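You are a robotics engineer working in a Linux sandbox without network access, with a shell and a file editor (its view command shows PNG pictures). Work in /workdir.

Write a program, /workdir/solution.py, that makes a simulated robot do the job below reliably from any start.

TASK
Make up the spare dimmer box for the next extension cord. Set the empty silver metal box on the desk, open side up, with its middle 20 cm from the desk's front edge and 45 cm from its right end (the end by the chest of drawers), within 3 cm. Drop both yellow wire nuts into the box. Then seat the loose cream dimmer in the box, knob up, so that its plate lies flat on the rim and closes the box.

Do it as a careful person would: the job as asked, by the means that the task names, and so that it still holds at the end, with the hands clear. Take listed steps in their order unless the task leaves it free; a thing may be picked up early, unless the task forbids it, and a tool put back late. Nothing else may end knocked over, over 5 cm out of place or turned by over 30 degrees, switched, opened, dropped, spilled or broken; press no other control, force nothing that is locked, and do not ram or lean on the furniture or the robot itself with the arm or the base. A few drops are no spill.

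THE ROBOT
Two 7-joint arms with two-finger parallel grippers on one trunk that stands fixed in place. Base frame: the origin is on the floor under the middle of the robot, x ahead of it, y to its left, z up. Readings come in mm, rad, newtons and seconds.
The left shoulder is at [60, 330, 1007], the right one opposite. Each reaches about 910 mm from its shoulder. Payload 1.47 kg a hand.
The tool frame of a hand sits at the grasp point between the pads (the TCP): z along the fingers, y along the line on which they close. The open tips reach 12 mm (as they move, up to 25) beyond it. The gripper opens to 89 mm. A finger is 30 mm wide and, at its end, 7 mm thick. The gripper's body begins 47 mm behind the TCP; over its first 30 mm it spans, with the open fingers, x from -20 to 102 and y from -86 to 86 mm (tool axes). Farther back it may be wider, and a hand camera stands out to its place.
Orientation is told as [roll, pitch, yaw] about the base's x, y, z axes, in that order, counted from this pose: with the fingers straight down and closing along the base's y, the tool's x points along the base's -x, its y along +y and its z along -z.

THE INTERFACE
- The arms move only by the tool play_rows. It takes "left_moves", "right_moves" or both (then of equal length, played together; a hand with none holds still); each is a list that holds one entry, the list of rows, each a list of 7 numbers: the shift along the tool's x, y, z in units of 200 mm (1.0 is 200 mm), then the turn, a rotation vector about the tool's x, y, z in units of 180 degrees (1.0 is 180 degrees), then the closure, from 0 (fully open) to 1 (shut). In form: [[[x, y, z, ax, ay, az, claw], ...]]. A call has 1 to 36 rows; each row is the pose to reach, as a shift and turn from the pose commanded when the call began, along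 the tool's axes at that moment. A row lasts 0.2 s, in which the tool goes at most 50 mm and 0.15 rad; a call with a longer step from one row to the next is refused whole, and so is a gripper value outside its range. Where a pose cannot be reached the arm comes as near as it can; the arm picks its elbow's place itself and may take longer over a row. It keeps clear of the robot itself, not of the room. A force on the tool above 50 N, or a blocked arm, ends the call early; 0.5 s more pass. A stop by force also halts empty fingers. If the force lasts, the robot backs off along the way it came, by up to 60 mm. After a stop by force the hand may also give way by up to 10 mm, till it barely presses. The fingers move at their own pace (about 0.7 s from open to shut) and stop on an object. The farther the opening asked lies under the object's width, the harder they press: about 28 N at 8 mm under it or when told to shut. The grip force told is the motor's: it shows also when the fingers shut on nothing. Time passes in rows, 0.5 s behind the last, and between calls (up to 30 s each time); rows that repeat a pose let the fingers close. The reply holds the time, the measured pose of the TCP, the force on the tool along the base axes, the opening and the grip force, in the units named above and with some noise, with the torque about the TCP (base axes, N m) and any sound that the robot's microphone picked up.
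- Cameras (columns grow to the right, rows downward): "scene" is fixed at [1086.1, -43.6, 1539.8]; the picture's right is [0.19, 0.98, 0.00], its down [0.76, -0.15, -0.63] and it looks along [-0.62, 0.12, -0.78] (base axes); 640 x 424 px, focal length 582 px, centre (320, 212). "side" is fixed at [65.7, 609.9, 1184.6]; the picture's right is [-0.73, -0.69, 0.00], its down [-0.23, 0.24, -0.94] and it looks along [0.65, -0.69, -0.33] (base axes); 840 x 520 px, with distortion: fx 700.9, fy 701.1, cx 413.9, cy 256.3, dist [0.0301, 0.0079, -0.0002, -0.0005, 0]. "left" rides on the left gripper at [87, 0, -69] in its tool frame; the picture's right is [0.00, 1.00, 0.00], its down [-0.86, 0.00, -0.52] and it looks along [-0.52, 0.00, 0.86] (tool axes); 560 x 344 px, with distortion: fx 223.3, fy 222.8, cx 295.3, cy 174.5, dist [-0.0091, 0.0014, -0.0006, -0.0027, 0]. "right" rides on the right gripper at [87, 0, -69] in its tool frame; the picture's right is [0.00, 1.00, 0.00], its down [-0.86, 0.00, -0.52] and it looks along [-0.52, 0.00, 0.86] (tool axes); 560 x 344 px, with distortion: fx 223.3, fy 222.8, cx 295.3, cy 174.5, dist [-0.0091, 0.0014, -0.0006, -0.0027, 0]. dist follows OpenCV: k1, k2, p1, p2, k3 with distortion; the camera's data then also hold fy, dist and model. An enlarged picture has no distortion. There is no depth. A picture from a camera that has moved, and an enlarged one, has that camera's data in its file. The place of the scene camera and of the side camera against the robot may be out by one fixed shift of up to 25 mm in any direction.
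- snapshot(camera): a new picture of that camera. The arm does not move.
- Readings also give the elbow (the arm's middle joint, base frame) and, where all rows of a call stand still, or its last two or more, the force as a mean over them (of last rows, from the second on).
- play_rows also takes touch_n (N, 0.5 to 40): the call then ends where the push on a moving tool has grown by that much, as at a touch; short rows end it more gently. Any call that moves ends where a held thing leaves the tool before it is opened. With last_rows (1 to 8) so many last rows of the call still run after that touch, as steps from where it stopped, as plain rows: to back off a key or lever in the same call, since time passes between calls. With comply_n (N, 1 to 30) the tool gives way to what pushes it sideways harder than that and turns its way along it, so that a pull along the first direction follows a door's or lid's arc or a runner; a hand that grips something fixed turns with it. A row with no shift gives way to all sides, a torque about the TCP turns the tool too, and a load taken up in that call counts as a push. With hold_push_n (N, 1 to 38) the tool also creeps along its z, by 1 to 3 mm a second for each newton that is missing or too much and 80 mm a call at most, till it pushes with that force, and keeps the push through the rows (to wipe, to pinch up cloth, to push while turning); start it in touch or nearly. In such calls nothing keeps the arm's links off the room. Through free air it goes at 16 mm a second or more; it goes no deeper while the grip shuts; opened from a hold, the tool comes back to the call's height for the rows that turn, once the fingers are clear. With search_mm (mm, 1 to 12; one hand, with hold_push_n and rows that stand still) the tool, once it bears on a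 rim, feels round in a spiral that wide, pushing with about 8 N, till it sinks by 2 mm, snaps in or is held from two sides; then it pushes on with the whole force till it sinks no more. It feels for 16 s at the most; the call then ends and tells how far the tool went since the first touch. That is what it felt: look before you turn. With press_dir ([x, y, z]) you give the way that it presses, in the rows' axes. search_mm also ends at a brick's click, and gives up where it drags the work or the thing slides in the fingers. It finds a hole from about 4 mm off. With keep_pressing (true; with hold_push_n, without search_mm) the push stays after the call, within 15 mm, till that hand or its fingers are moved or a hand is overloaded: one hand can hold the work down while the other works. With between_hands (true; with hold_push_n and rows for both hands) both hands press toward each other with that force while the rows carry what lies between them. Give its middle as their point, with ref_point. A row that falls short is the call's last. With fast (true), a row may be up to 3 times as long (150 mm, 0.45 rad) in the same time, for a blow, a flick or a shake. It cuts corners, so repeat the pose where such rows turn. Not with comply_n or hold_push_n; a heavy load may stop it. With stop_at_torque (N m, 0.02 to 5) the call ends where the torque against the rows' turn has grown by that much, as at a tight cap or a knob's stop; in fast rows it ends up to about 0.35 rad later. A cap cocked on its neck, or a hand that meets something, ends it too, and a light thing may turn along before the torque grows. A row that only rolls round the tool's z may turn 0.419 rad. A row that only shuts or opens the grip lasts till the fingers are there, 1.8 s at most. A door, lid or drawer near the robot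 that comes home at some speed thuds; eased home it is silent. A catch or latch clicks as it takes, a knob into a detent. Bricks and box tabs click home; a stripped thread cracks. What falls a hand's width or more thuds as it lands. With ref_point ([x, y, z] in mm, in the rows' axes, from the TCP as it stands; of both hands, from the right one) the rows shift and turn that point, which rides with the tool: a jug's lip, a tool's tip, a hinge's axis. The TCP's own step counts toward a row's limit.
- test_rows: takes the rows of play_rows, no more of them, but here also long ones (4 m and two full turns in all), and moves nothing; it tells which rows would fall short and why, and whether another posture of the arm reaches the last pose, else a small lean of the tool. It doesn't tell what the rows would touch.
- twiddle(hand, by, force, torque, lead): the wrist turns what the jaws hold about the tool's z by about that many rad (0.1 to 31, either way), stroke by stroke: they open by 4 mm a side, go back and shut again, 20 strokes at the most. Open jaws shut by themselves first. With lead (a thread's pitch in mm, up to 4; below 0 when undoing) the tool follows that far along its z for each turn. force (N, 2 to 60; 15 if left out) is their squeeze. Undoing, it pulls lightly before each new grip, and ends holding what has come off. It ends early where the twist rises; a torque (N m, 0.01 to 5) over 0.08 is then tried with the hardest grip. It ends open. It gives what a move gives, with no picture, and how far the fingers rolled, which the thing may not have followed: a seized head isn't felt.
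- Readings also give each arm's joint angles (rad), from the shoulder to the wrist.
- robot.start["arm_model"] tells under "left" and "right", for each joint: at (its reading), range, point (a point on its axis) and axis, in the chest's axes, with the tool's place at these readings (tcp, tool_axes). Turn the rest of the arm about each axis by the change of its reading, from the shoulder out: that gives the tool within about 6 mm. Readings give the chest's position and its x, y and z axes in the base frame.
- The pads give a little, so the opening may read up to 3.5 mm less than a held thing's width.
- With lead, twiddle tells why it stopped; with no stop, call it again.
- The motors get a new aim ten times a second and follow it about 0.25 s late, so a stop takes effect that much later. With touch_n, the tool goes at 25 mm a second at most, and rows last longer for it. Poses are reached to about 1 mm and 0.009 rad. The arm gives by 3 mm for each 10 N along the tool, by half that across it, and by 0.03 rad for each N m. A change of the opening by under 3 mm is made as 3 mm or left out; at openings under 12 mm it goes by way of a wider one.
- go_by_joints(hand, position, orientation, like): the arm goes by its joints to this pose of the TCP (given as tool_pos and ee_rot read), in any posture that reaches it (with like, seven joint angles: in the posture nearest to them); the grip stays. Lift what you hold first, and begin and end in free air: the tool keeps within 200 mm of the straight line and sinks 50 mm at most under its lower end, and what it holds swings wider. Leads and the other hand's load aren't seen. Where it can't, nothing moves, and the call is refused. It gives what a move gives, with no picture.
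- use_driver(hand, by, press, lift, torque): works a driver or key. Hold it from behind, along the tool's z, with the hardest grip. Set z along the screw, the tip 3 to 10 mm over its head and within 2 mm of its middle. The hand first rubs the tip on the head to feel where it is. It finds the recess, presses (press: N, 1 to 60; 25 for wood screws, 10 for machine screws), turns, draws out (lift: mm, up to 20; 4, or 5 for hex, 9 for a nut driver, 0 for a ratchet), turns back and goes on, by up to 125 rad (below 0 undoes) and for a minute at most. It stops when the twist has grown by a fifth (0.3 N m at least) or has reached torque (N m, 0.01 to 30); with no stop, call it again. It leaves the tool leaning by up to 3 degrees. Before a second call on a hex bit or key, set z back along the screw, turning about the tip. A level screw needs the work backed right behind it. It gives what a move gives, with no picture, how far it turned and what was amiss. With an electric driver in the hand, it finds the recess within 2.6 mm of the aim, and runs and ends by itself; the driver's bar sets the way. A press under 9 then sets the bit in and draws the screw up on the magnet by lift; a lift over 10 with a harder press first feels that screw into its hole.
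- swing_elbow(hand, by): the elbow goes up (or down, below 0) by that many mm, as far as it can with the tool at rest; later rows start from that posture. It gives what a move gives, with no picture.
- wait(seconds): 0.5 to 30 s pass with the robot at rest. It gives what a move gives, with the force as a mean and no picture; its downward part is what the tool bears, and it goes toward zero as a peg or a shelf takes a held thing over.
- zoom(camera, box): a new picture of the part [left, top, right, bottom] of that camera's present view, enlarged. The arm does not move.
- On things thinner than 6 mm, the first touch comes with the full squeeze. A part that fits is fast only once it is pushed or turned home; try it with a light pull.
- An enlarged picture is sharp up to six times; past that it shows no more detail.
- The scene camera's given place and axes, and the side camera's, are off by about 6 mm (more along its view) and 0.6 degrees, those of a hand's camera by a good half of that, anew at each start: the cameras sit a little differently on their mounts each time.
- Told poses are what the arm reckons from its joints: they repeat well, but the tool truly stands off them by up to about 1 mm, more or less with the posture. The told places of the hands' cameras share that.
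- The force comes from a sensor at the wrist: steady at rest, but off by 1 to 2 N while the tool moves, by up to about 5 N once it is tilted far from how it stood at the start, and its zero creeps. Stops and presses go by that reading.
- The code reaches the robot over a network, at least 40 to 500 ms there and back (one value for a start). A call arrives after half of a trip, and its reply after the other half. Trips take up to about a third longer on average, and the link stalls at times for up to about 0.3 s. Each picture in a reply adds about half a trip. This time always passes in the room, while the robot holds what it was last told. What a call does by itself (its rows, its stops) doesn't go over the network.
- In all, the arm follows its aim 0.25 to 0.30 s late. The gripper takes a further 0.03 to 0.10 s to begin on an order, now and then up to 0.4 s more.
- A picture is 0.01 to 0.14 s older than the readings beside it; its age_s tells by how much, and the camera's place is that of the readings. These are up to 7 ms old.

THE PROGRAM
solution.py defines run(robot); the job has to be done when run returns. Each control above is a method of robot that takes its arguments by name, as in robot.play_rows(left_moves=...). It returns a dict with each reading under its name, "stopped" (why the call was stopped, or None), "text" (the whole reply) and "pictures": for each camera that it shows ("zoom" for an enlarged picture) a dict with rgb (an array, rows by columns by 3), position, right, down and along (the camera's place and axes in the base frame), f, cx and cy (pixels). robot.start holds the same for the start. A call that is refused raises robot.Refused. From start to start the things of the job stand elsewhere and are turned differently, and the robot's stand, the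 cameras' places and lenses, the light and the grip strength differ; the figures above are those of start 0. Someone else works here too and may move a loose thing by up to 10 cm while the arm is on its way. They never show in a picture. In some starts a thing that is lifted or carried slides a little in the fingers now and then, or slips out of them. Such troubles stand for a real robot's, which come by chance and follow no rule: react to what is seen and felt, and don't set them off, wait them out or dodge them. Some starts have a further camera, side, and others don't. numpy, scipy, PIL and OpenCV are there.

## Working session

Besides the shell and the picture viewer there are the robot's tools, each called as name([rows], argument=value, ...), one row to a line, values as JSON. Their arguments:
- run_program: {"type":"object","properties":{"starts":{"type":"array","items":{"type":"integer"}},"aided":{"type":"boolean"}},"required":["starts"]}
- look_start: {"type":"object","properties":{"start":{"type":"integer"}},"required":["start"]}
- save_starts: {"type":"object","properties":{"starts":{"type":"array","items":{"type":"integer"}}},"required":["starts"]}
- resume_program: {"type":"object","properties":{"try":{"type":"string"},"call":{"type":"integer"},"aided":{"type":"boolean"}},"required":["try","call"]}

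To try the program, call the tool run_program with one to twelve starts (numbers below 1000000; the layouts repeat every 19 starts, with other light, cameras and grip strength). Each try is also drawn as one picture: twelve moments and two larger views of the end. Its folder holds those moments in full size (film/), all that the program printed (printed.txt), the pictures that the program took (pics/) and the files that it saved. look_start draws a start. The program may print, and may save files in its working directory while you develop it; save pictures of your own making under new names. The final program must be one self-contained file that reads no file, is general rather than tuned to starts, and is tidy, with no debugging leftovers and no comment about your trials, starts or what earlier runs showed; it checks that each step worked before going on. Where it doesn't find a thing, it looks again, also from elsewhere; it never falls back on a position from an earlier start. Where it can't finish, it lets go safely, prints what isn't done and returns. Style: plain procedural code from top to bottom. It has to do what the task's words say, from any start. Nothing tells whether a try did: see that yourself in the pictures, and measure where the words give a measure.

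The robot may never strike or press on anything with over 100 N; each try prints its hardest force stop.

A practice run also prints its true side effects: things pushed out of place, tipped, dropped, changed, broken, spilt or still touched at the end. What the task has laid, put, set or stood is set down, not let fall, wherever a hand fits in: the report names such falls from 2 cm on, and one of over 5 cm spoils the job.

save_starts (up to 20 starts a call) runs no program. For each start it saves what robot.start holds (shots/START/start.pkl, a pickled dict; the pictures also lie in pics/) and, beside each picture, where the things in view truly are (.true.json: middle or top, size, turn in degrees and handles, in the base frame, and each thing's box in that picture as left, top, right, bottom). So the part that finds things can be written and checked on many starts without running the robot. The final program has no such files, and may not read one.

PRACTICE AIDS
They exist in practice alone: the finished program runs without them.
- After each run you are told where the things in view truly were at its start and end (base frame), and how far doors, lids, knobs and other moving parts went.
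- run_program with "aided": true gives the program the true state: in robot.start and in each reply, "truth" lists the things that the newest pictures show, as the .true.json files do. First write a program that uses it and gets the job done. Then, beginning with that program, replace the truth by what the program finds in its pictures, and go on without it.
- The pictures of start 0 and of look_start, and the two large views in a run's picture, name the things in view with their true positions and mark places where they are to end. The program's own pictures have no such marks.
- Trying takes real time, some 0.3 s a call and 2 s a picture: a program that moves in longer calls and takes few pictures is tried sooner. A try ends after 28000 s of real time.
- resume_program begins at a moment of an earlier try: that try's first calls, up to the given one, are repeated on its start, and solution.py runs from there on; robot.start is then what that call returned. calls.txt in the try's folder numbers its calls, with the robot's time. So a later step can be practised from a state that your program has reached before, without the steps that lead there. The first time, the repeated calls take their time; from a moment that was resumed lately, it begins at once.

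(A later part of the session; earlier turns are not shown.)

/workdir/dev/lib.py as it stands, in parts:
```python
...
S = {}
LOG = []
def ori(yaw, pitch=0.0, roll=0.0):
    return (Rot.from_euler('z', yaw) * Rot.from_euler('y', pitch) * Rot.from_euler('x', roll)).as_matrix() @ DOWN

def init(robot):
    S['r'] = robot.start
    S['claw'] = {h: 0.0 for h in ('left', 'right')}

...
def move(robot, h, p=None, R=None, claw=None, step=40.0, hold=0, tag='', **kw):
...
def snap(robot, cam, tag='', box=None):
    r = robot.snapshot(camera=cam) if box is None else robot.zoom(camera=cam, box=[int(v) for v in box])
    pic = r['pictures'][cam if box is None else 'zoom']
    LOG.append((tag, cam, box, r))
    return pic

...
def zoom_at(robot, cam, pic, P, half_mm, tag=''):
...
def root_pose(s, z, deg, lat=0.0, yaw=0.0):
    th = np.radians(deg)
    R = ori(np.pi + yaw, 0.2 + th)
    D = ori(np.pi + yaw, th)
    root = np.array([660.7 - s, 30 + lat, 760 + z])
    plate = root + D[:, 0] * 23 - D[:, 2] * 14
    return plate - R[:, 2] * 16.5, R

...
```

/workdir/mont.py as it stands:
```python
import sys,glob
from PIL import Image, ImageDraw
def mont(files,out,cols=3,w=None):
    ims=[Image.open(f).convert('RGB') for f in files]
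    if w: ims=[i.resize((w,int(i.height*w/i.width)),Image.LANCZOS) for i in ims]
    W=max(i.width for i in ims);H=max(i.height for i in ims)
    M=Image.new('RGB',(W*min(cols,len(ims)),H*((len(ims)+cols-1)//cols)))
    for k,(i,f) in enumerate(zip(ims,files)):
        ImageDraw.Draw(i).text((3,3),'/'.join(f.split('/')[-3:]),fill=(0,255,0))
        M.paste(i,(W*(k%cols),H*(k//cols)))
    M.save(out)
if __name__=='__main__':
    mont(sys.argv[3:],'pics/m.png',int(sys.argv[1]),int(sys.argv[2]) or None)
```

```bash
cd /workdir; cat dev/lib.py > solution.py; cat >> solution.py <<'E'

def brief(r):
    print('   ', [(t['name'][:11], t['centre'], t.get('tilt'), t.get('foot_top_z')) for t in r['truth'] if t['name'] in ('cream dimmer', 'first plate screw', 'second plate screw', 'clamp strap', 'galvanized metal box')])

def run(robot):
    init(robot)
    h = 'right'
    S['claw'][h] = 0.35
    move(robot, h, [640, 30, 935], ori(np.pi, 0.2))
    move(robot, 'left', [640, 150, 870], ori(-np.pi / 2, -0.75))
    pic = snap(robot, 'left')
    zoom_at(robot, 'left', pic, [643, 30, 915], 50)
    move(robot, 'left', [660, 160, 845], ori(-np.pi / 2, -0.75))
    for w in [(-20, 140, 55), (-15, 105, 55), (45, 105, 55), (60, 100, 55), (50, 80, 55), (40, 64, 50), (32, 55, 35), (26, 46, 20), (23, 38, 8), (23, 31, 0)]:
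        move(robot, h, *root_pose(*w), step=10, tag=str(w))
        if w[1] == 140:
            zoom_at(robot, 'scene', robot.snapshot(camera='scene')['pictures']['scene'], [689, 30, 922], 60)
    for ds in (0, -1, -2, -3, -8, -1.5, -1, -0.5):
        move(robot, h, *root_pose(23 + ds, 31, 0), hold=1)
        move(robot, h, *root_pose(23 + ds, 22, 0), step=1, touch_n=4, tag='ds %s' % ds)
        move(robot, h, claw=0.1, hold=2)
        pic = snap(robot, 'left') if ds == 0 else pic
        zoom_at(robot, 'left', pic, [661, 60, 801], 40)
        brief(LOG[-1][3])
        move(robot, h, claw=0.35, hold=2)
E
```

```text
(no output)
```

resume_program(try="005_start0", call=28, aided=true)

```text
start 0: the program ran to its end; ended at 132 s after 58 calls; force stops 0; side effects: spare box is still touched; spare dimmer is still touched; picture: runs/011_start0/film.png
truly, at the start (base frame, mm): galvanized metal box middle [682.0, 225.0, 780.0], turned -90.0 degrees; desk front strip top [600.0, 450.0, 760.0], turned -90.0 degrees; yellow wire nut middle [677.0, 327.0, 769.0], turned -146.0 degrees; yellow wire nut middle [467.0, -262.0, 769.0], turned 0.0 degrees; cream dimmer middle [652.0, -223.0, 773.0], turned -171.0 degrees; clamp strap middle [682.0, 166.0, 785.0], slid to 0.1 (shut 2.0, open 0.0); cream dimmer knob middle [652.0, -223.0, 794.0], turned to 0.0 degrees (shut 0.0, open 300.0); spare dimmer lead middle [722.0, -201.0, 762.0]; spare dimmer lead middle [725.0, -222.0, 762.0]
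truly, at the end (base frame, mm): galvanized metal box middle [665.0, 30.0, 780.0], turned 0.0 degrees; desk front strip top [600.0, 450.0, 760.0], turned -90.0 degrees; yellow wire nut middle [677.0, 327.0, 769.0], turned -146.0 degrees; yellow wire nut middle [467.0, -262.0, 769.0], turned 0.0 degrees; cream dimmer middle [664.0, 30.0, 794.0], turned 0.0 degrees; cream dimmer knob middle [663.0, 30.0, 815.0], turned to 0.0 degrees (shut 0.0, open 300.0); second plate screw middle [622.0, 30.0, 806.0], turned to 0.0 degrees (shut 1080.0, open 0.0); first plate screw middle [705.0, 30.0, 807.0], turned to 0.0 degrees (shut 1080.0, open 0.0); spare dimmer lead middle [637.0, 48.0, 771.0]; spare dimmer lead middle [634.0, 10.0, 772.0]; far clamp screw middle [724.0, 41.0, 787.0], turned to 0.0 degrees (shut 720.0, open 0.0); near clamp screw middle [724.0, 18.0, 787.0], turned to 0.0 degrees (shut 720.0, open 0.0); clamp strap middle [724.0, 30.0, 785.0], slid to 0.1 (shut 2.0, open 0.0); string light bundle middle [846.0, 38.0, 782.0], turned -78.0 degrees; short screwdriver middle [790.0, -168.0, 769.0], turned -82.0 degrees; extension cord middle [820.0, 297.0, 764.0]
truly, parts that move: clamp strap slides from 2 (shut) to 0 (open) mm: 0.1 at the start, 0.1 to 0.1 on the way, 0.1 at the end; cream dimmer knob turns from 0 (shut) to 300 (open) degrees: 0 at the start, 0 to 0 on the way, 0 at the end; second plate screw turns from 1080 (shut) to 0 (open) degrees: 0 at the start, 0 to 0 on the way, 0 at the end; first plate screw turns from 1080 (shut) to 0 (open) degrees: 0 at the start, 0 to 0 on the way, 0 at the end; far clamp screw turns from 720 (shut) to 0 (open) degrees: 0 at the start, 0 to 0 on the way, 0 at the end; near clamp screw turns from 720 (shut) to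 0 (open) degrees: 0 at the start, 0 to 0 on the way, 0 at the end
ight hand): the force on the tool changed []
 t 111.1 [665.0, 30.2, 819.6] [-0.005, 0.194, 3.14] F [-0.1, 0.3, 0.2] o 80.2  []
    [('galvanized ', [670.0, 30.0, 780.0], 0, [760.0, 801.0]), ('cream dimme', [670.0, 30.0, 794.0], 1, [780.0, 808.0]), ('second plat', [628.0, 30.0, 806.0], None, None), ('first plate', [711.0, 30.0, 807.0], None, None), ('clamp strap', [729.0, 30.0, 785.0], None, None)]
 t 112.9 [664.9, 30.0, 819.5] [-0.005, 0.194, 3.14] F [-0.2, -0.1, 0.3] o 68.7  []
 t 114.0 [659.5, 30.4, 820.7] [0.007, 0.201, -3.142] F [-0.1, 0.6, -0.6] o 68.7  []
ds -1.5 t 115.8 [659.6, 30.5, 819.3] [0.002, 0.197, -3.14] F [0.1, 0.0, 0.9] o 68.7 stopped in row 6 (right hand): the force on the tool changed []
 t 117.3 [659.4, 29.6, 819.2] [0.002, 0.197, -3.14] F [-0.1, 0.2, 0.3] o 80.2  []
    [('galvanized ', [666.0, 30.0, 780.0], 0, [760.0, 801.0]), ('cream dimme', [664.0, 30.0, 794.0], 1, [780.0, 808.0]), ('second plat', [623.0, 30.0, 806.0], None, None), ('first plate', [706.0, 30.0, 807.0], None, None), ('clamp strap', [725.0, 30.0, 785.0], None, None)]
 t 119.2 [659.3, 29.8, 819.3] [0.002, 0.197, -3.14] F [-0.2, 0.1, 0.4] o 68.7  []
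 t 120.3 [657.9, 29.8, 821.0] [-0.005, 0.206, -3.142] F [-0.4, 0.0, -0.6] o 68.7  []
ds -1 t 122.3 [658.3, 30.0, 819.5] [-0.002, 0.199, -3.14] F [0.2, 0.0, 0.5] o 68.7 stopped in row 6 (right hand): the force on the tool changed []
 t 123.9 [658.3, 30.0, 819.5] [-0.002, 0.199, -3.14] F [-0.1, 0.3, 0.3] o 80.2  []
    [('galvanized ', [665.0, 30.0, 780.0], 0, [760.0, 801.0]), ('cream dimme', [664.0, 30.0, 794.0], 1, [780.0, 808.0]), ('second plat', [622.0, 30.0, 806.0], None, None), ('first plate', [705.0, 30.0, 807.0], None, None), ('clamp strap', [724.0, 30.0, 785.0], None, None)]
 t 125.8 [658.3, 30.1, 819.6] [-0.002, 0.199, -3.14] F [-0.3, 0.1, 0.6] o 68.7  []
 t 127.0 [658.2, 30.3, 820.2] [-0.002, 0.199, -3.14] F [-0.3, 0.2, -0.5] o 68.7  []
ds -0.5 t 128.9 [658.1, 30.1, 819.6] [-0.002, 0.199, -3.14] F [-0.3, 0.1, 0.7] o 68.7 stopped in row 6 (right hand): the force on the tool changed []
 t 130.4 [658.1, 30.2, 819.6] [-0.002, 0.199, -3.14] F [-0.1, 0.2, 0.4] o 80.2  []
    [('galvanized ', [665.0, 30.0, 780.0], 0, [760.0, 801.0]), ('cream dimme', [664.0, 30.0, 794.0], 1, [780.0, 808.0]), ('second plat', [622.0, 30.0, 806.0], None, None), ('first plate', [705.0, 30.0, 807.0], None, None), ('clamp strap', [724.0, 30.0, 785.0], None, None)]
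 t 132.2 [658.1, 30.1, 819.8] [-0.002, 0.199, 3.135] F [-0.3, 0.2, 0.6] o 69.4  []
```

```bash
cd /workdir; d=$(ls -d runs/*_start0 | tail -1); python3 mont.py 3 640 $(ls $d/pics/*zoom.png | grep -v 000_ | tail -10 | head -9)
```

```text
(no output)
```

View /workdir/pics/m.png

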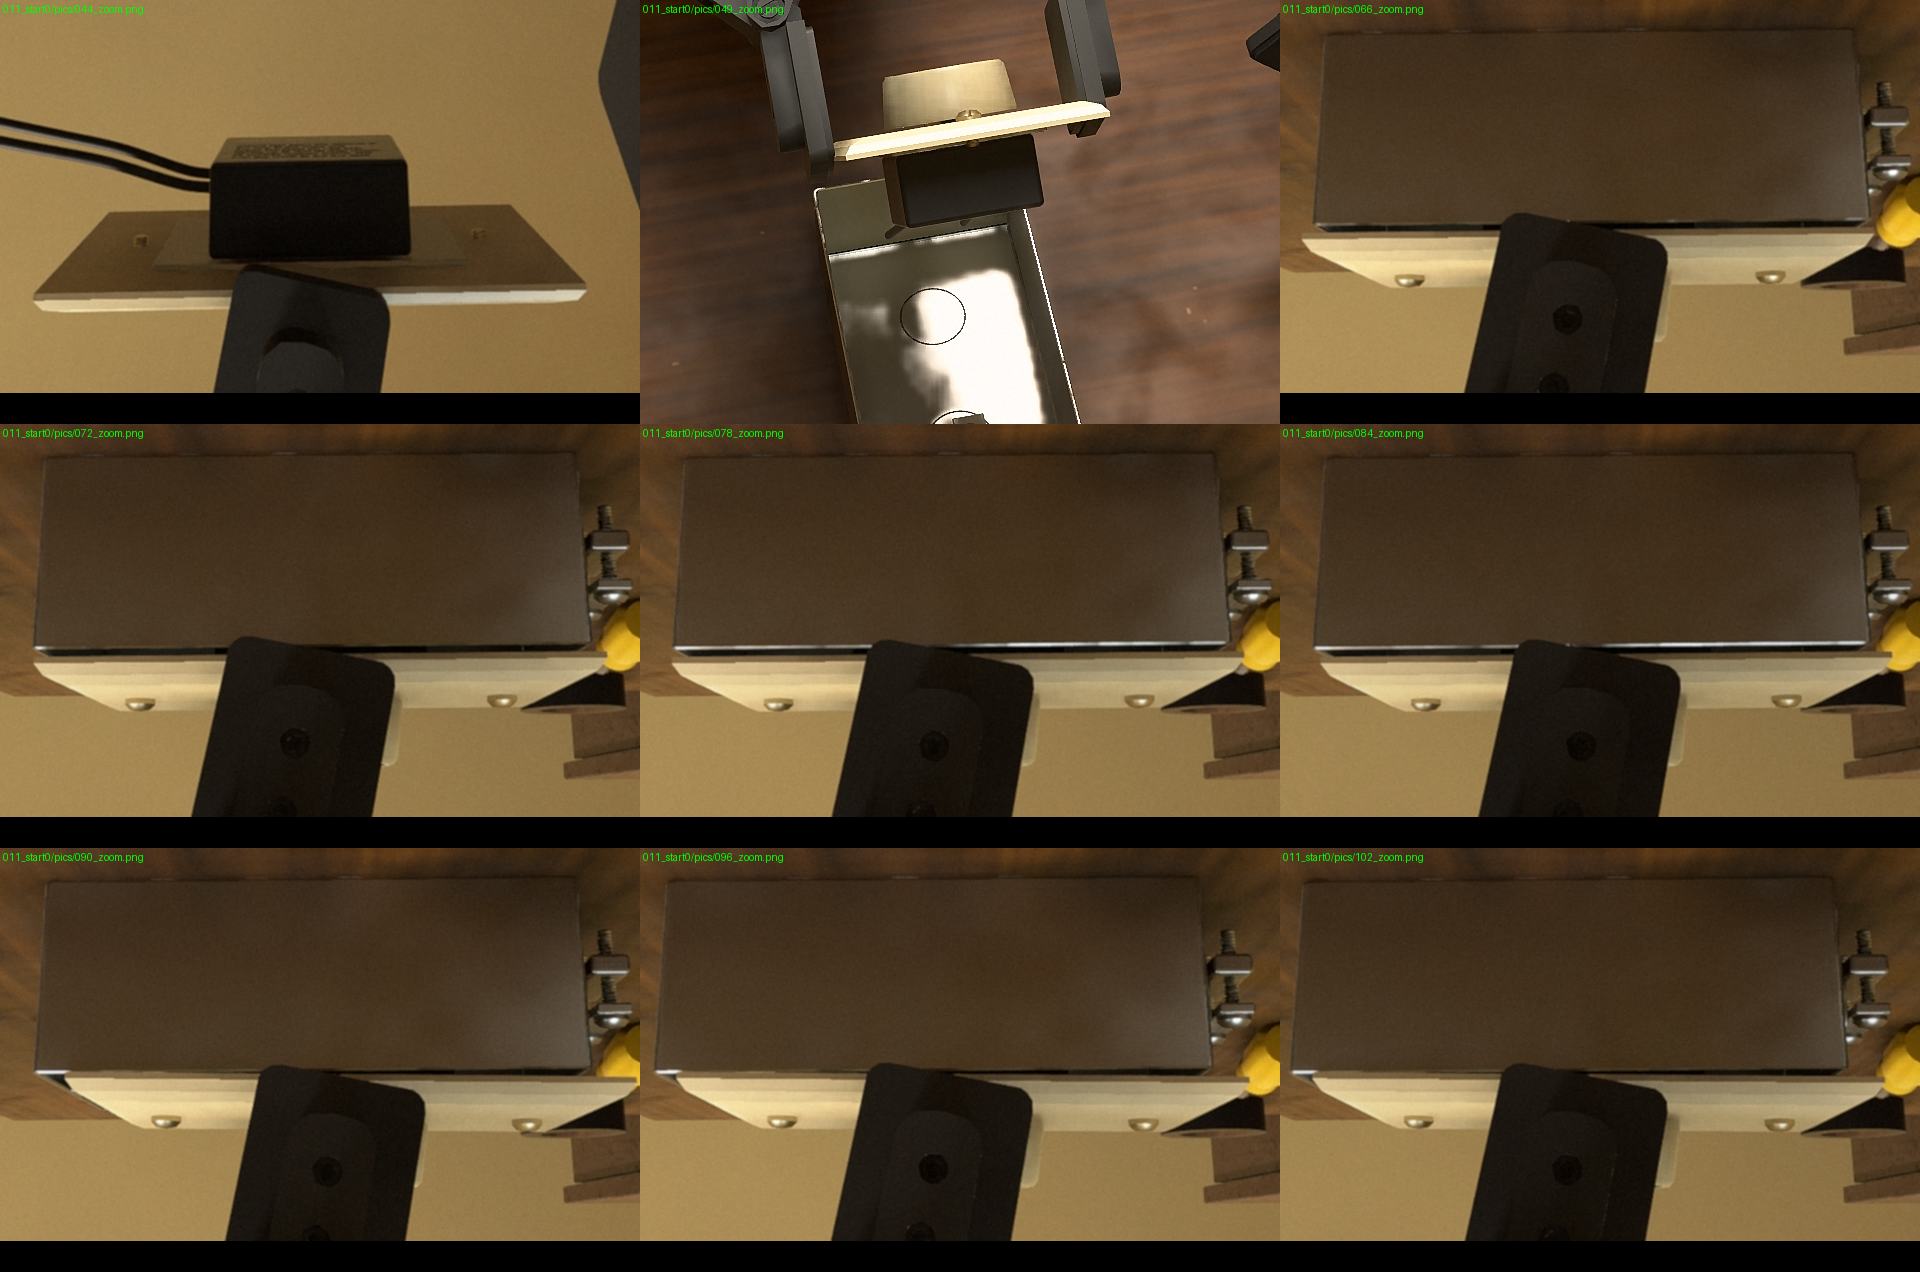

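```bash
cd /workdir && ls -la . dev runs && cat dev/aided.py
```

```text
.:
total 44
drwxr-xr-x  7 agent agent 4096 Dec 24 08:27 .
drwxr-xr-x 22 root  root  4096 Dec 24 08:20 ..
drwxr-xr-x  2 agent agent 4096 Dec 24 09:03 dev
-rw-r--r--  1 agent agent  644 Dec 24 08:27 mont.py
drwxr-xr-x  2 agent agent 4096 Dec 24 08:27 pics
drwxr-xr-x 21 agent agent 4096 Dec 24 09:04 runs
drwxr-xr-x 42 agent agent 4096 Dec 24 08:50 shots
-rw-r--r--  1 agent agent 4700 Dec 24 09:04 solution.py
drwxr-xr-x  3 agent agent 4096 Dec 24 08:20 start0
-rw-r--r--  1 agent agent  903 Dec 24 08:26 tr.py

dev:
total 44
drwxr-xr-x 2 agent agent  4096 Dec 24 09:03 .
drwxr-xr-x 7 agent agent  4096 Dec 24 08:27 ..
-rw-r--r-- 1 agent agent 10130 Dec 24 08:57 aided.py
-rw-r--r-- 1 agent agent   668 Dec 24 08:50 cams.py
-rw-r--r-- 1 agent agent   799 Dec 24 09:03 hist.py
-rw-r--r-- 1 agent agent  1272 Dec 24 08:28 kin.py
-rw-r--r-- 1 agent agent  3358 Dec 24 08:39 lib.py
-rw-r--r-- 1 agent agent   527 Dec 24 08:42 mk.sh
-rw-r--r-- 1 agent agent   833 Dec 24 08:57 view.py

runs:
total 84
drwxr-xr-x 21 agent agent 4096 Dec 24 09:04 .
drwxr-xr-x  7 agent agent 4096 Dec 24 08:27 ..
drwxr-xr-x  4 agent agent 4096 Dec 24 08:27 002_start0
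drwxr-xr-x  4 agent agent 4096 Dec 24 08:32 003_start0
drwxr-xr-x  4 agent agent 4096 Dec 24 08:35 004_start0
drwxr-xr-x  4 agent agent 4096 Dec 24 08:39 005_start0
drwxr-xr-x  4 agent agent 4096 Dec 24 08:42 006_start0
drwxr-xr-x  4 agent agent 4096 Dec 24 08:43 007_start0
drwxr-xr-x  4 agent agent 4096 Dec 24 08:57 009_start1
drwxr-xr-x  4 agent agent 4096 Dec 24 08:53 009_start5
drwxr-xr-x  4 agent agent 4096 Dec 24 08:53 009_start7
drwxr-xr-x  4 agent agent 4096 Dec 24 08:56 009_start9
drwxr-xr-x  4 agent agent 4096 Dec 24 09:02 010_start12
drwxr-xr-x  4 agent agent 4096 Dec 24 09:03 010_start14
drwxr-xr-x  4 agent agent 4096 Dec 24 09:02 010_start18
drwxr-xr-x  4 agent agent 4096 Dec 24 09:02 010_start2
drwxr-xr-x  4 agent agent 4096 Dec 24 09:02 010_start3
drwxr-xr-x  4 agent agent 4096 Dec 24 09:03 010_start5
drwxr-xr-x  4 agent agent 4096 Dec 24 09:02 010_start6
drwxr-xr-x  4 agent agent 4096 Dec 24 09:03 010_start7
drwxr-xr-x  4 agent agent 4096 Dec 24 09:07 011_start0
import pickle
import numpy as np
from scipy.spatial.transform import Rotation as Rot

DESK = 760.0
DOWN = np.diag([1.0, -1.0, -1.0])
S = {}
LOG = []
OUT = open('log.txt', 'w')
def pr(*a):
    print(*a, file=OUT, flush=True)

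def axes(psi, tilt):
    return Rot.from_euler('yz', [-tilt, psi]).as_matrix() @ DOWN

def pose(h):
    r = S['r']
    return np.array(r[h + '_tool_pos'], float), Rot.from_euler('xyz', r[h + '_ee_rot']).as_matrix() @ np.diag([-1.0, 1, -1])

def tips(o):
    return np.interp(o, [0, 13, 27, 45, 62, 71, 80, 89], [24.6, 25.6, 25.5, 23.9, 20.7, 18.7, 15.9, 12.6])

def move(h, p=None, psi=None, tilt=None, gap=None, step=40.0, hold=1, tag='', **kw):
    robot = S['robot']
    a = S[h]
    p0, R0 = pose(h)
    q0 = np.r_[p0, a['psi'], a['tilt']]
    q1 = np.r_[p0 if p is None else p, a['psi'] if psi is None else psi, a['tilt'] if tilt is None else tilt]
    if gap is not None:
        a['gap'] = gap
    d = q1 - q0
    n = int(max(1, np.ceil(np.linalg.norm(d[:3]) / step), np.ceil(np.linalg.norm(d[3:]) / 0.125)))
    Q = [q0 + d * k / n for k in list(range(1, n + 1)) + [n] * hold]
    for i in range(0, len(Q), 22):
        p0, R0 = pose(h)
        rows = [[*(R0.T @ (q[:3] - p0) / 200), *(Rot.from_matrix(R0.T @ axes(*q[3:])).as_rotvec() / np.pi), 1 - a['gap'] / 89] for q in Q[i:i + 22]]
        r = S['r'] = robot.play_rows(**{h + '_moves': [np.array(rows).tolist()]}, **kw)
        if r['stopped']:
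            break
    p, R = pose(h)
    psi_m = np.arctan2(R[0, 1], -R[1, 1])
    ref = Q[min(i + 11, len(Q) - 1)][3]
    a['psi'] = ref + (psi_m - ref + np.pi) % (2 * np.pi) - np.pi
    a['tilt'] = np.arctan2(R[2, 0], -R[2, 2])
    extra = {k: r[k] for k in r if k not in S['keys'] and 'mean' not in k and 'allow' not in k}
    pr(tag, h, 't', r['t'], r[h + '_tool_pos'], 'err', (p - q1[:3]).round(1), round(a['psi'], 3), round(a['tilt'], 3), 'F', r[h + '_force'], 'o', r[h + '_opening'], r[h + '_grasp_force'], 'j7', r[h + '_joint angles'][6], 'elb', r[h + '_elbow'], (r['stopped'] or '')[:90], [v[:150] for k, v in extra.items() if 'stopped' not in k] or '')
    return r

def look(h, P=None, half=100, tag=''):
    robot = S['robot']
    c = robot.start['pictures'][h]
    H, W = c['rgb'].shape[:2]
    box = [0, 0, W, H]
    p, R = pose(h)
    if P is not None:
        d = S[h]['camR'].T @ (R.T @ (np.asarray(P) - p) - S[h]['camp'])
        u, v = c['cx'] + c['f'] * d[0] / d[2], c['cy'] + c['f'] * d[1] / d[2]
        sv = min(H / 2, c['f'] * half / d[2] * np.linalg.norm(d) / d[2])
        su = sv * W / H
        u, v = np.clip(u, su, W - su), np.clip(v, sv, H - sv)
        box = [u - su, v - sv, u + su, v + sv]
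    r = robot.zoom(camera=h, box=[int(round(x)) for x in box])
    LOG.append(dict(tag=tag, hand=h, pic=r['pictures']['zoom'], truth=r.get('truth'), p=p, R=R, gap=S['r'][h + '_opening']))
    for t in r['truth']:
        if t['name'] in ('galvanized metal box', 'cream dimmer', 'desk front strip'):
            S[t['name']] = t
    S['nuts'] = [t for t in r['truth'] if t['name'] == 'yellow wire nut']
    pr('   look', tag, [(t['name'][:6], t['centre'], t['yaw'], t['tilt']) for t in r['truth'] if t['name'] in ('galvanized metal box', 'cream dimmer', 'yellow wire nut')])

def cam_to(h, P, psi, tilt, **kw):
    return move(h, np.asarray(P) - axes(psi, tilt) @ S[h]['camp'], psi, tilt, **kw)

def box():
    t = S['galvanized metal box']
    a = np.radians(t['yaw'])
    return np.array(t['centre'][:2]) - 8.4 * np.array([np.cos(a), np.sin(a)]), a

def park(h):
    cam_to(h, [500, 330 if h == 'left' else -280, 1220], 0, 0.5, tag='park')

def job(robot):
    S.update(robot=robot, r=robot.start, keys=set(robot.start))
    for h, sg in (('right', -1), ('left', 1)):
        p, R = pose(h)
        c = robot.start['pictures'][h]
        S[h] = dict(psi=sg * np.sign(robot.start[h + '_joint angles'][6]) * np.pi, tilt=0, gap=89, camp=R.T @ (c['position'] - p), camR=R.T @ np.c_[c['right'], c['down'], c['along']])
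    for h, sg in (('right', -1), ('left', 1)):
        y = 280 if h == 'left' else -180
        sg = -np.sign(S[h]['psi'])
        cam_to(h, [520, y, 1030], -sg * 2.6, 0.0)
        look(h, tag='cal')
        cam_to(h, [620, y, 1030], -sg * 1.3, 0.3)
        look(h, tag='cal')
        cam_to(h, [560, y, 1030], 0, 0.5)
        look(h, tag='cal')
        park(h)
        look(h, tag='survey')
    top = S['desk front strip']['top']
    goal = np.array([top[0] + 60 - 4, top[1] - 420])
    h = 'left'
    for k in range(3):
        for j in range(3):
            b, a = box()
            tilt = 0.1 if b[0] > 740 else 0.22
            cam_to(h, [*b, DESK + 230], 0, 0.4, gap=89)
            look(h, [*b, DESK + 41], 85, tag='box_top')
            if np.linalg.norm(box()[0] - b) > 4:
                continue
            move(h, [*b, DESK + 70], a, tilt)
            look(h, tag='box_near')
            if np.linalg.norm(box()[0] - b) < 4:
                break
        move(h, [*b, DESK + 30], a, tilt, step=5, touch_n=6)
        move(h, gap=55, hold=1)
        r = move(h, [*b, DESK + 58], a, tilt, step=15)
        look(h, tag='box_held')
        r = move(h, [*goal, DESK + 58], 0, tilt, step=25)
        look(h, tag='box_held')
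        if not r['stopped'] and r[h + '_opening'] > 60:
            move(h, [*goal, DESK + 26], 0, tilt, step=4, touch_n=4)
        move(h, gap=89)
        move(h, pose(h)[0] + [0, 0, 50])
        cam_to(h, [*goal, DESK + 230], 0, 0.4)
        look(h, [*goal, DESK + 41], 85, tag='box_top')
        if np.linalg.norm(box()[0] - goal) < 12:
            break
    for n in range(2):
        for k in range(3):
            allnuts = []
            for hh in ('left', 'right'):
                if pose(hh)[0][2] < 1050:
                    park(hh)
                look(hh, tag='survey')
                allnuts += S['nuts']
            b, a = box()
            out = [t for t in allnuts if abs(t['centre'][0] - b[0]) > 56 or abs(t['centre'][1] - b[1]) > 34]
            if not out:
                break
            q = np.array(out[0]['centre'][:2])
            h = 'left' if q[1] > 0 else 'right'
            near = lambda: min(S['nuts'], key=lambda t: np.linalg.norm(t['centre'][:2] - q))
            tilt = 0.25
            for j in range(3):
                cam_to(h, [*q, DESK + 200], 0, 0.4, gap=32)
                look(h, [*q, DESK + 8], 60, tag='nut_top')
                q0, q = q, np.array(near()['centre'][:2])
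                if np.linalg.norm(q - q0) > 4:
                    continue
                R = axes(0, tilt)
                g = np.array([*q, DESK + (7.5 if near()['tilt'] < 30 else 5)]) - R[:, 2] * 25.5
                move(h, g + [0, 0, 25], 0, tilt)
                look(h, [*q, DESK + 8], 40, tag='nut_near')
                q0, q = q, np.array(near()['centre'][:2])
                if np.linalg.norm(q - q0) < 3:
                    break
            move(h, g, 0, tilt, step=5, touch_n=5)
            move(h, gap=0)
            move(h, g + [0, 0, 55], 0, tilt, step=20)
            look(h, pose(h)[0] + R[:, 2] * 22, 30, tag='nut_held')
            e = np.array([b[0] + (24, -2)[n], b[1], DESK + 13]) - R[:, 2] * 25.5
            r = move(h, e + [-12, 0, 50], 0, tilt, step=30)
            ok = r[h + '_opening'] > 4
            if ok:
                move(h, e, 0, tilt, step=5, touch_n=4)
                move(h, gap=20)
            move(h, pose(h)[0] + [-12, 0, 50])
            cam_to(h, [*b, DESK + 230], 0, 0.4)
            move(h, gap=89)
            look(h, [*b, DESK + 41], 85, tag='box_top')
            if ok:
                break
    park('left')
    h = 'right'
    b, a = box()
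    cam_to(h, [*b, DESK + 200], 0, 0.4)
    look(h, [*b, DESK + 41], 85, tag='box_top')
    tilt = 0.22
    for k in range(3):
        for j in range(3):
            d = np.array(S['cream dimmer']['centre'][:2])
            psi = np.radians(S['cream dimmer']['yaw'])
            if psi > 2.85:
                psi -= 2 * np.pi
            cam_to(h, [*d, DESK + 230], 0, 0.4, gap=89)
            look(h, [*d, DESK + 20], 140, tag='dim_top')
            if np.linalg.norm(S['cream dimmer']['centre'][:2] - d) > 4:
                continue
            g = np.array([*d, DESK + 21]) - axes(psi, tilt)[:, 2] * 12
            move(h, g + [0, 0, 50], psi, tilt)
            look(h, tag='dim_near')
            if np.linalg.norm(S['cream dimmer']['centre'][:2] - d) < 3:
                break
        move(h, g, psi, tilt, step=5, touch_n=5)
        move(h, gap=56)
        move(h, g + [0, 0, 30], psi, tilt, step=15)
        look(h, tag='dim_held')
        def way(s, z, deg):
            th = np.radians(deg)
            D = axes(0, th)
            return np.array([b[0] - s, b[1], DESK + z]) + D[:, 0] * 23 - D[:, 2] * 14 - axes(0, th + tilt)[:, 2] * 12, 0, th + tilt
        r = move(h, g + [0, 0, 30], 0, tilt)
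        if r[h + '_opening'] > 62 and not r['stopped']:
            p = way(-15, 75, 0)[0]
            r = move(h, p + [0, -110, 0], 0, tilt, step=25)
            look(h, tag='dim_held')
        for w in [(-15, 75, 0), (-15, 140, 55), (-15, 105, 55), (45, 105, 55), (60, 100, 55), (50, 80, 55), (40, 64, 50), (32, 55, 35), (26, 48, 20), (23, 44, 0)]:
            if r[h + '_opening'] < 62 or r['stopped']:
                break
            r = move(h, *way(*w), step=10, hold=0, tag=str(w))
            if w in ((-15, 75, 0), (-15, 140, 55), (23, 44, 0)):
                look(h, tag='dim_over')
        else:
            r = move(h, *way(23, 24, 0), step=1.5, touch_n=4, tag='seat')
            pr(r[h + '_ft_torque'])
            look(h, tag='dim_seat')
            move(h, gap=89)
            move(h, pose(h)[0] + [0, 0, 50])
            cam_to(h, [*b, DESK + 200], 0, 0.4)
            look(h, [*b, DESK + 41], 100, tag='final')
            pr([t for t in LOG[-1]['truth'] if 'lead' in t['name'] or t['name'] == 'cream dimmer'])
            break
        look(h, tag='dim_lost')
        move(h, gap=89)
        move(h, pose(h)[0] + [0, 0, 50])
        park(h)
        look(h, tag='survey')

def run(robot):
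    try:
        job(robot)
    finally:
        pickle.dump(LOG, open('log.pkl', 'wb'))
```

```bash
cd /workdir && cat dev/view.py dev/hist.py tr.py mont.py dev/kin.py; nproc; python3 -c "import cv2, scipy, numpy; print(cv2.__version__, scipy.__version__, numpy.__version__)"
```

```text
import pickle,sys,glob
from PIL import Image, ImageDraw
def sheet(items,cols,w,out='pics/m.png'):
    ims=[]
    for name,a in items:
        i=Image.fromarray(a).convert('RGB');i=i.resize((w,int(i.height*w/i.width)),Image.LANCZOS);ImageDraw.Draw(i).text((3,3),name,fill=(0,255,0));ims.append(i)
    H=max(i.height for i in ims)
    M=Image.new('RGB',(w*min(cols,len(ims)),H*((len(ims)+cols-1)//cols)))
    for k,i in enumerate(ims): M.paste(i,(w*(k%cols),H*(k//cols)))
    M.save(out)
if __name__=='__main__':
    cols,w,tags=int(sys.argv[1]),int(sys.argv[2]),sys.argv[3].split(',')
    it=[]
    for d in sys.argv[4:]:
        for k,e in enumerate(pickle.load(open(d+'/log.pkl','rb'))):
            if tags==['all'] or e['tag'] in tags or str(k) in tags: it.append((f"{d[5:]} {k} {e['tag']}",e['pic']['rgb']))
    sheet(it,cols,w)
import pickle,sys,numpy as np
for d in sys.argv[1:]:
    print('==',d)
    last={}
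    for k,e in enumerate(pickle.load(open(d+'/log.pkl','rb'))):
        for t in e['truth']:
            n=t['name']
            if n not in('galvanized metal box','cream dimmer','yellow wire nut'): continue
            key=(tuple(t['centre']),t['yaw'],t['tilt'])
            seen=last.setdefault(n,[])
            if any(np.abs(np.subtract(key[0],s[0])).max()<=1 and abs((key[1]-s[1]+180)%360-180)<=1 for s in seen): continue
            seen.append(key)
            held=e['tag'].endswith(('held','over','seat'))
            if k>7: print(' ',k,e['tag'],n[:5],[int(x) for x in key[0]],int(key[1]),key[2],('inhand',(e['R'].T@(t['centre']-e['p'])).round(0).astype(int).tolist()) if held else '',end=';')
    print()
import json,glob,pickle,sys
def truth(s):
    T={}
    for f in sorted(glob.glob(f'shots/{s}/pics/*.true.json')):
        for t in json.load(open(f))['things']:
            k=(t['name'],tuple(t.get('centre',t.get('top'))))
            T.setdefault(k,dict(t,cams=[]))
            if 'box' in t: T[k]['cams'].append(f.split('_')[-1].split('.')[0])
    return list(T.values())
if __name__=='__main__':
  for s in map(int,sys.argv[1:]):
    st=pickle.load(open(f'shots/{s}/start.pkl','rb'))
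    print('==',s,st['left_tool_pos'],st['right_tool_pos'],st['chest position'],st['pictures']['scene']['position'],list(st['pictures']))
    for t in truth(s):
        if t['name'] in('clamp strap','cream dimmer knob'): continue
        print('   ',t['name'],t.get('centre',t.get('top')),t.get('size'),t.get('yaw'),t.get('tilt'),t.get('foot_top_z'),t.get('corners',[0,0,0])[::2] if 'corners' in t else '',t['cams'])
import sys,glob
from PIL import Image, ImageDraw
def mont(files,out,cols=3,w=None):
    ims=[Image.open(f).convert('RGB') for f in files]
    if w: ims=[i.resize((w,int(i.height*w/i.width)),Image.LANCZOS) for i in ims]
    W=max(i.width for i in ims);H=max(i.height for i in ims)
    M=Image.new('RGB',(W*min(cols,len(ims)),H*((len(ims)+cols-1)//cols)))
    for k,(i,f) in enumerate(zip(ims,files)):
        ImageDraw.Draw(i).text((3,3),'/'.join(f.split('/')[-3:]),fill=(0,255,0))
        M.paste(i,(W*(k%cols),H*(k//cols)))
    M.save(out)
if __name__=='__main__':
    mont(sys.argv[3:],'pics/m.png',int(sys.argv[1]),int(sys.argv[2]) or None)
import pickle, numpy as np
from scipy.spatial.transform import Rotation as Rot
from scipy.optimize import least_squares
import sys; sys.path.insert(0,'dev')
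from lib import ori
st=pickle.load(open('shots/0/start.pkl','rb'))
def fk(m,q):
    R=np.eye(3);t=np.zeros(3)
    for a,p,dq in zip(m['axis'],m['point'],np.array(q)-m['at']):
        r=Rot.from_rotvec(np.array(a)*dq).as_matrix();p=np.array(p)
        t=t+R@(p-r@p);R=R@r
    return R@m['tcp']+t+[0,0,1007],R@np.array(m['tool_axes']).T
def ik(h,p,R,q0):
    m=st['arm_model'][h];lo,hi=np.array(m['range']).T
    def f(q):
        a,B=fk(m,q);return np.r_[a-p,200*Rot.from_matrix(R.T@B).as_rotvec(),0.05*(q-q0)]
    r=least_squares(f,q0,bounds=(lo,hi));return r.x,np.linalg.norm(r.fun[:6])
if __name__=='__main__':
    m=st['arm_model']['right'];P=np.array(m['point'])
    print(np.linalg.norm(P[3]-P[1]),np.linalg.norm(P[4]-P[3]),P[6]-P[5],m['tcp']-P[6])
    print(fk(m,[0.201, 1.152, -0.222, 0.377, 0.265, 2.11, -3.005]))
    for z in (780,830,900,1000):
      for tilt in (0,0.2,0.35,0.5,0.7):
        for r in range(600,950,5):
            q,e=ik('right',np.array([60+r,-330,z]),ori(np.pi,tilt),np.array([0,0.9,0,0.9,0,1.2,0.]))
            if e>1 or q[3]<0.5: break
        print(z,tilt,r,q.round(2),round(e,1))
2
4.12.0 1.16.1 2.3.5
```

```bash
cd /workdir && python3 dev/view.py 4 480 cal,survey runs/010_start2 | tail; python3 - <<'E'
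import pickle,glob
for d in sorted(glob.glob('runs/01[01]*'))+['runs/009_start1','runs/009_start9']:
    try: L=pickle.load(open(d+'/log.pkl','rb'))
    except Exception as e: print(d,e); continue
    print(d,len(L))
L=pickle.load(open('runs/010_start2/log.pkl','rb'))
print([(i,e['tag'],e['hand'][0]) for i,e in enumerate(L)])
print({k:(v if k!='rgb' else v.shape) for k,v in L[0]['pic'].items()})
for t in L[3]['truth']: print(t)
E
```

```text
runs/010_start12 37
runs/010_start14 35
runs/010_start18 35
runs/010_start2 35
runs/010_start3 37
runs/010_start5 35
runs/010_start6 37
runs/010_start7 35
runs/011_start0 [Errno 2] No such file or directory: 'runs/011_start0/log.pkl'
runs/009_start1 41
runs/009_start9 41
[(0, 'cal', 'r'), (1, 'cal', 'r'), (2, 'cal', 'r'), (3, 'survey', 'r'), (4, 'cal', 'l'), (5, 'cal', 'l'), (6, 'cal', 'l'), (7, 'survey', 'l'), (8, 'box_top', 'l'), (9, 'box_near', 'l'), (10, 'box_held', 'l'), (11, 'box_held', 'l'), (12, 'box_top', 'l'), (13, 'survey', 'l'), (14, 'survey', 'r'), (15, 'nut_top', 'r'), (16, 'nut_near', 'r'), (17, 'nut_held', 'r'), (18, 'box_top', 'r'), (19, 'survey', 'l'), (20, 'survey', 'r'), (21, 'nut_top', 'r'), (22, 'nut_near', 'r'), (23, 'nut_held', 'r'), (24, 'box_top', 'r'), (25, 'box_top', 'r'), (26, 'dim_top', 'r'), (27, 'dim_near', 'r'), (28, 'dim_held', 'r'), (29, 'dim_held', 'r'), (30, 'dim_over', 'r'), (31, 'dim_over', 'r'), (32, 'dim_over', 'r'), (33, 'dim_seat', 'r'), (34, 'final', 'r')]
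{'position': array([ 520.7, -179.7, 1030.1]), 'right': array([ 0.5114,  0.8594, -0.0025]), 'down': array([ 0.7362, -0.4366,  0.5171]), 'along': array([ 0.4432, -0.2663, -0.8559]), 'f': 218.3, 'cx': 290.9, 'cy': 173.7, 'age_s': 0.051, 'rgb': (344, 560, 3)}
{'name': 'galvanized metal box', 'centre': [700.0, 213.0, 780.0], 'size': [128.0, 68.0, 41.0], 'yaw': -90.0, 'tilt': 0, 'foot_top_z': [760.0, 801.0]}
{'name': 'desk front strip', 'top': [600.0, 350.0, 760.0], 'size': [1600.0, 250.0], 'yaw': -90.0}
{'name': 'yellow wire nut', 'centre': [525.0, -26.0, 769.0], 'size': [11.0, 11.0, 18.0], 'yaw': 124.0, 'tilt': 0, 'foot_top_z': [760.0, 778.0]}
{'name': 'yellow wire nut', 'centre': [479.0, -7.0, 769.0], 'size': [11.0, 11.0, 18.0], 'yaw': -81.0, 'tilt': 0, 'foot_top_z': [760.0, 778.0]}
{'name': 'cream dimmer', 'centre': [620.0, -431.0, 773.0], 'size': [114.0, 69.0, 26.0], 'yaw': 41.0, 'tilt': 0, 'foot_top_z': [760.0, 786.0]}
{'name': 'cream dimmer knob', 'centre': [620.0, -431.0, 794.0], 'handles': [[620.0, -431.0, 795.0]], 'moves': 'turns', 'axis': [0.0, 0.0, -1.0], 'pivot': [620.0, -431.0, 794.0], 'now': 0.0, 'shut_open': [0.0, 300.0]}
{'name': 'spare dimmer lead', 'centre': [558.0, -471.0, 762.0], 'corners': [[597.0, -440.0, 767.0], [597.0, -440.0, 767.0], [519.0, -502.0, 761.0], [519.0, -502.0, 761.0]], 'top_z': 767.0}
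{'name': 'spare dimmer lead', 'centre': [572.0, -487.0, 762.0], 'corners': [[608.0, -452.0, 767.0], [608.0, -452.0, 767.0], [536.0, -522.0, 761.0], [536.0, -522.0, 761.0]], 'top_z': 767.0}
```

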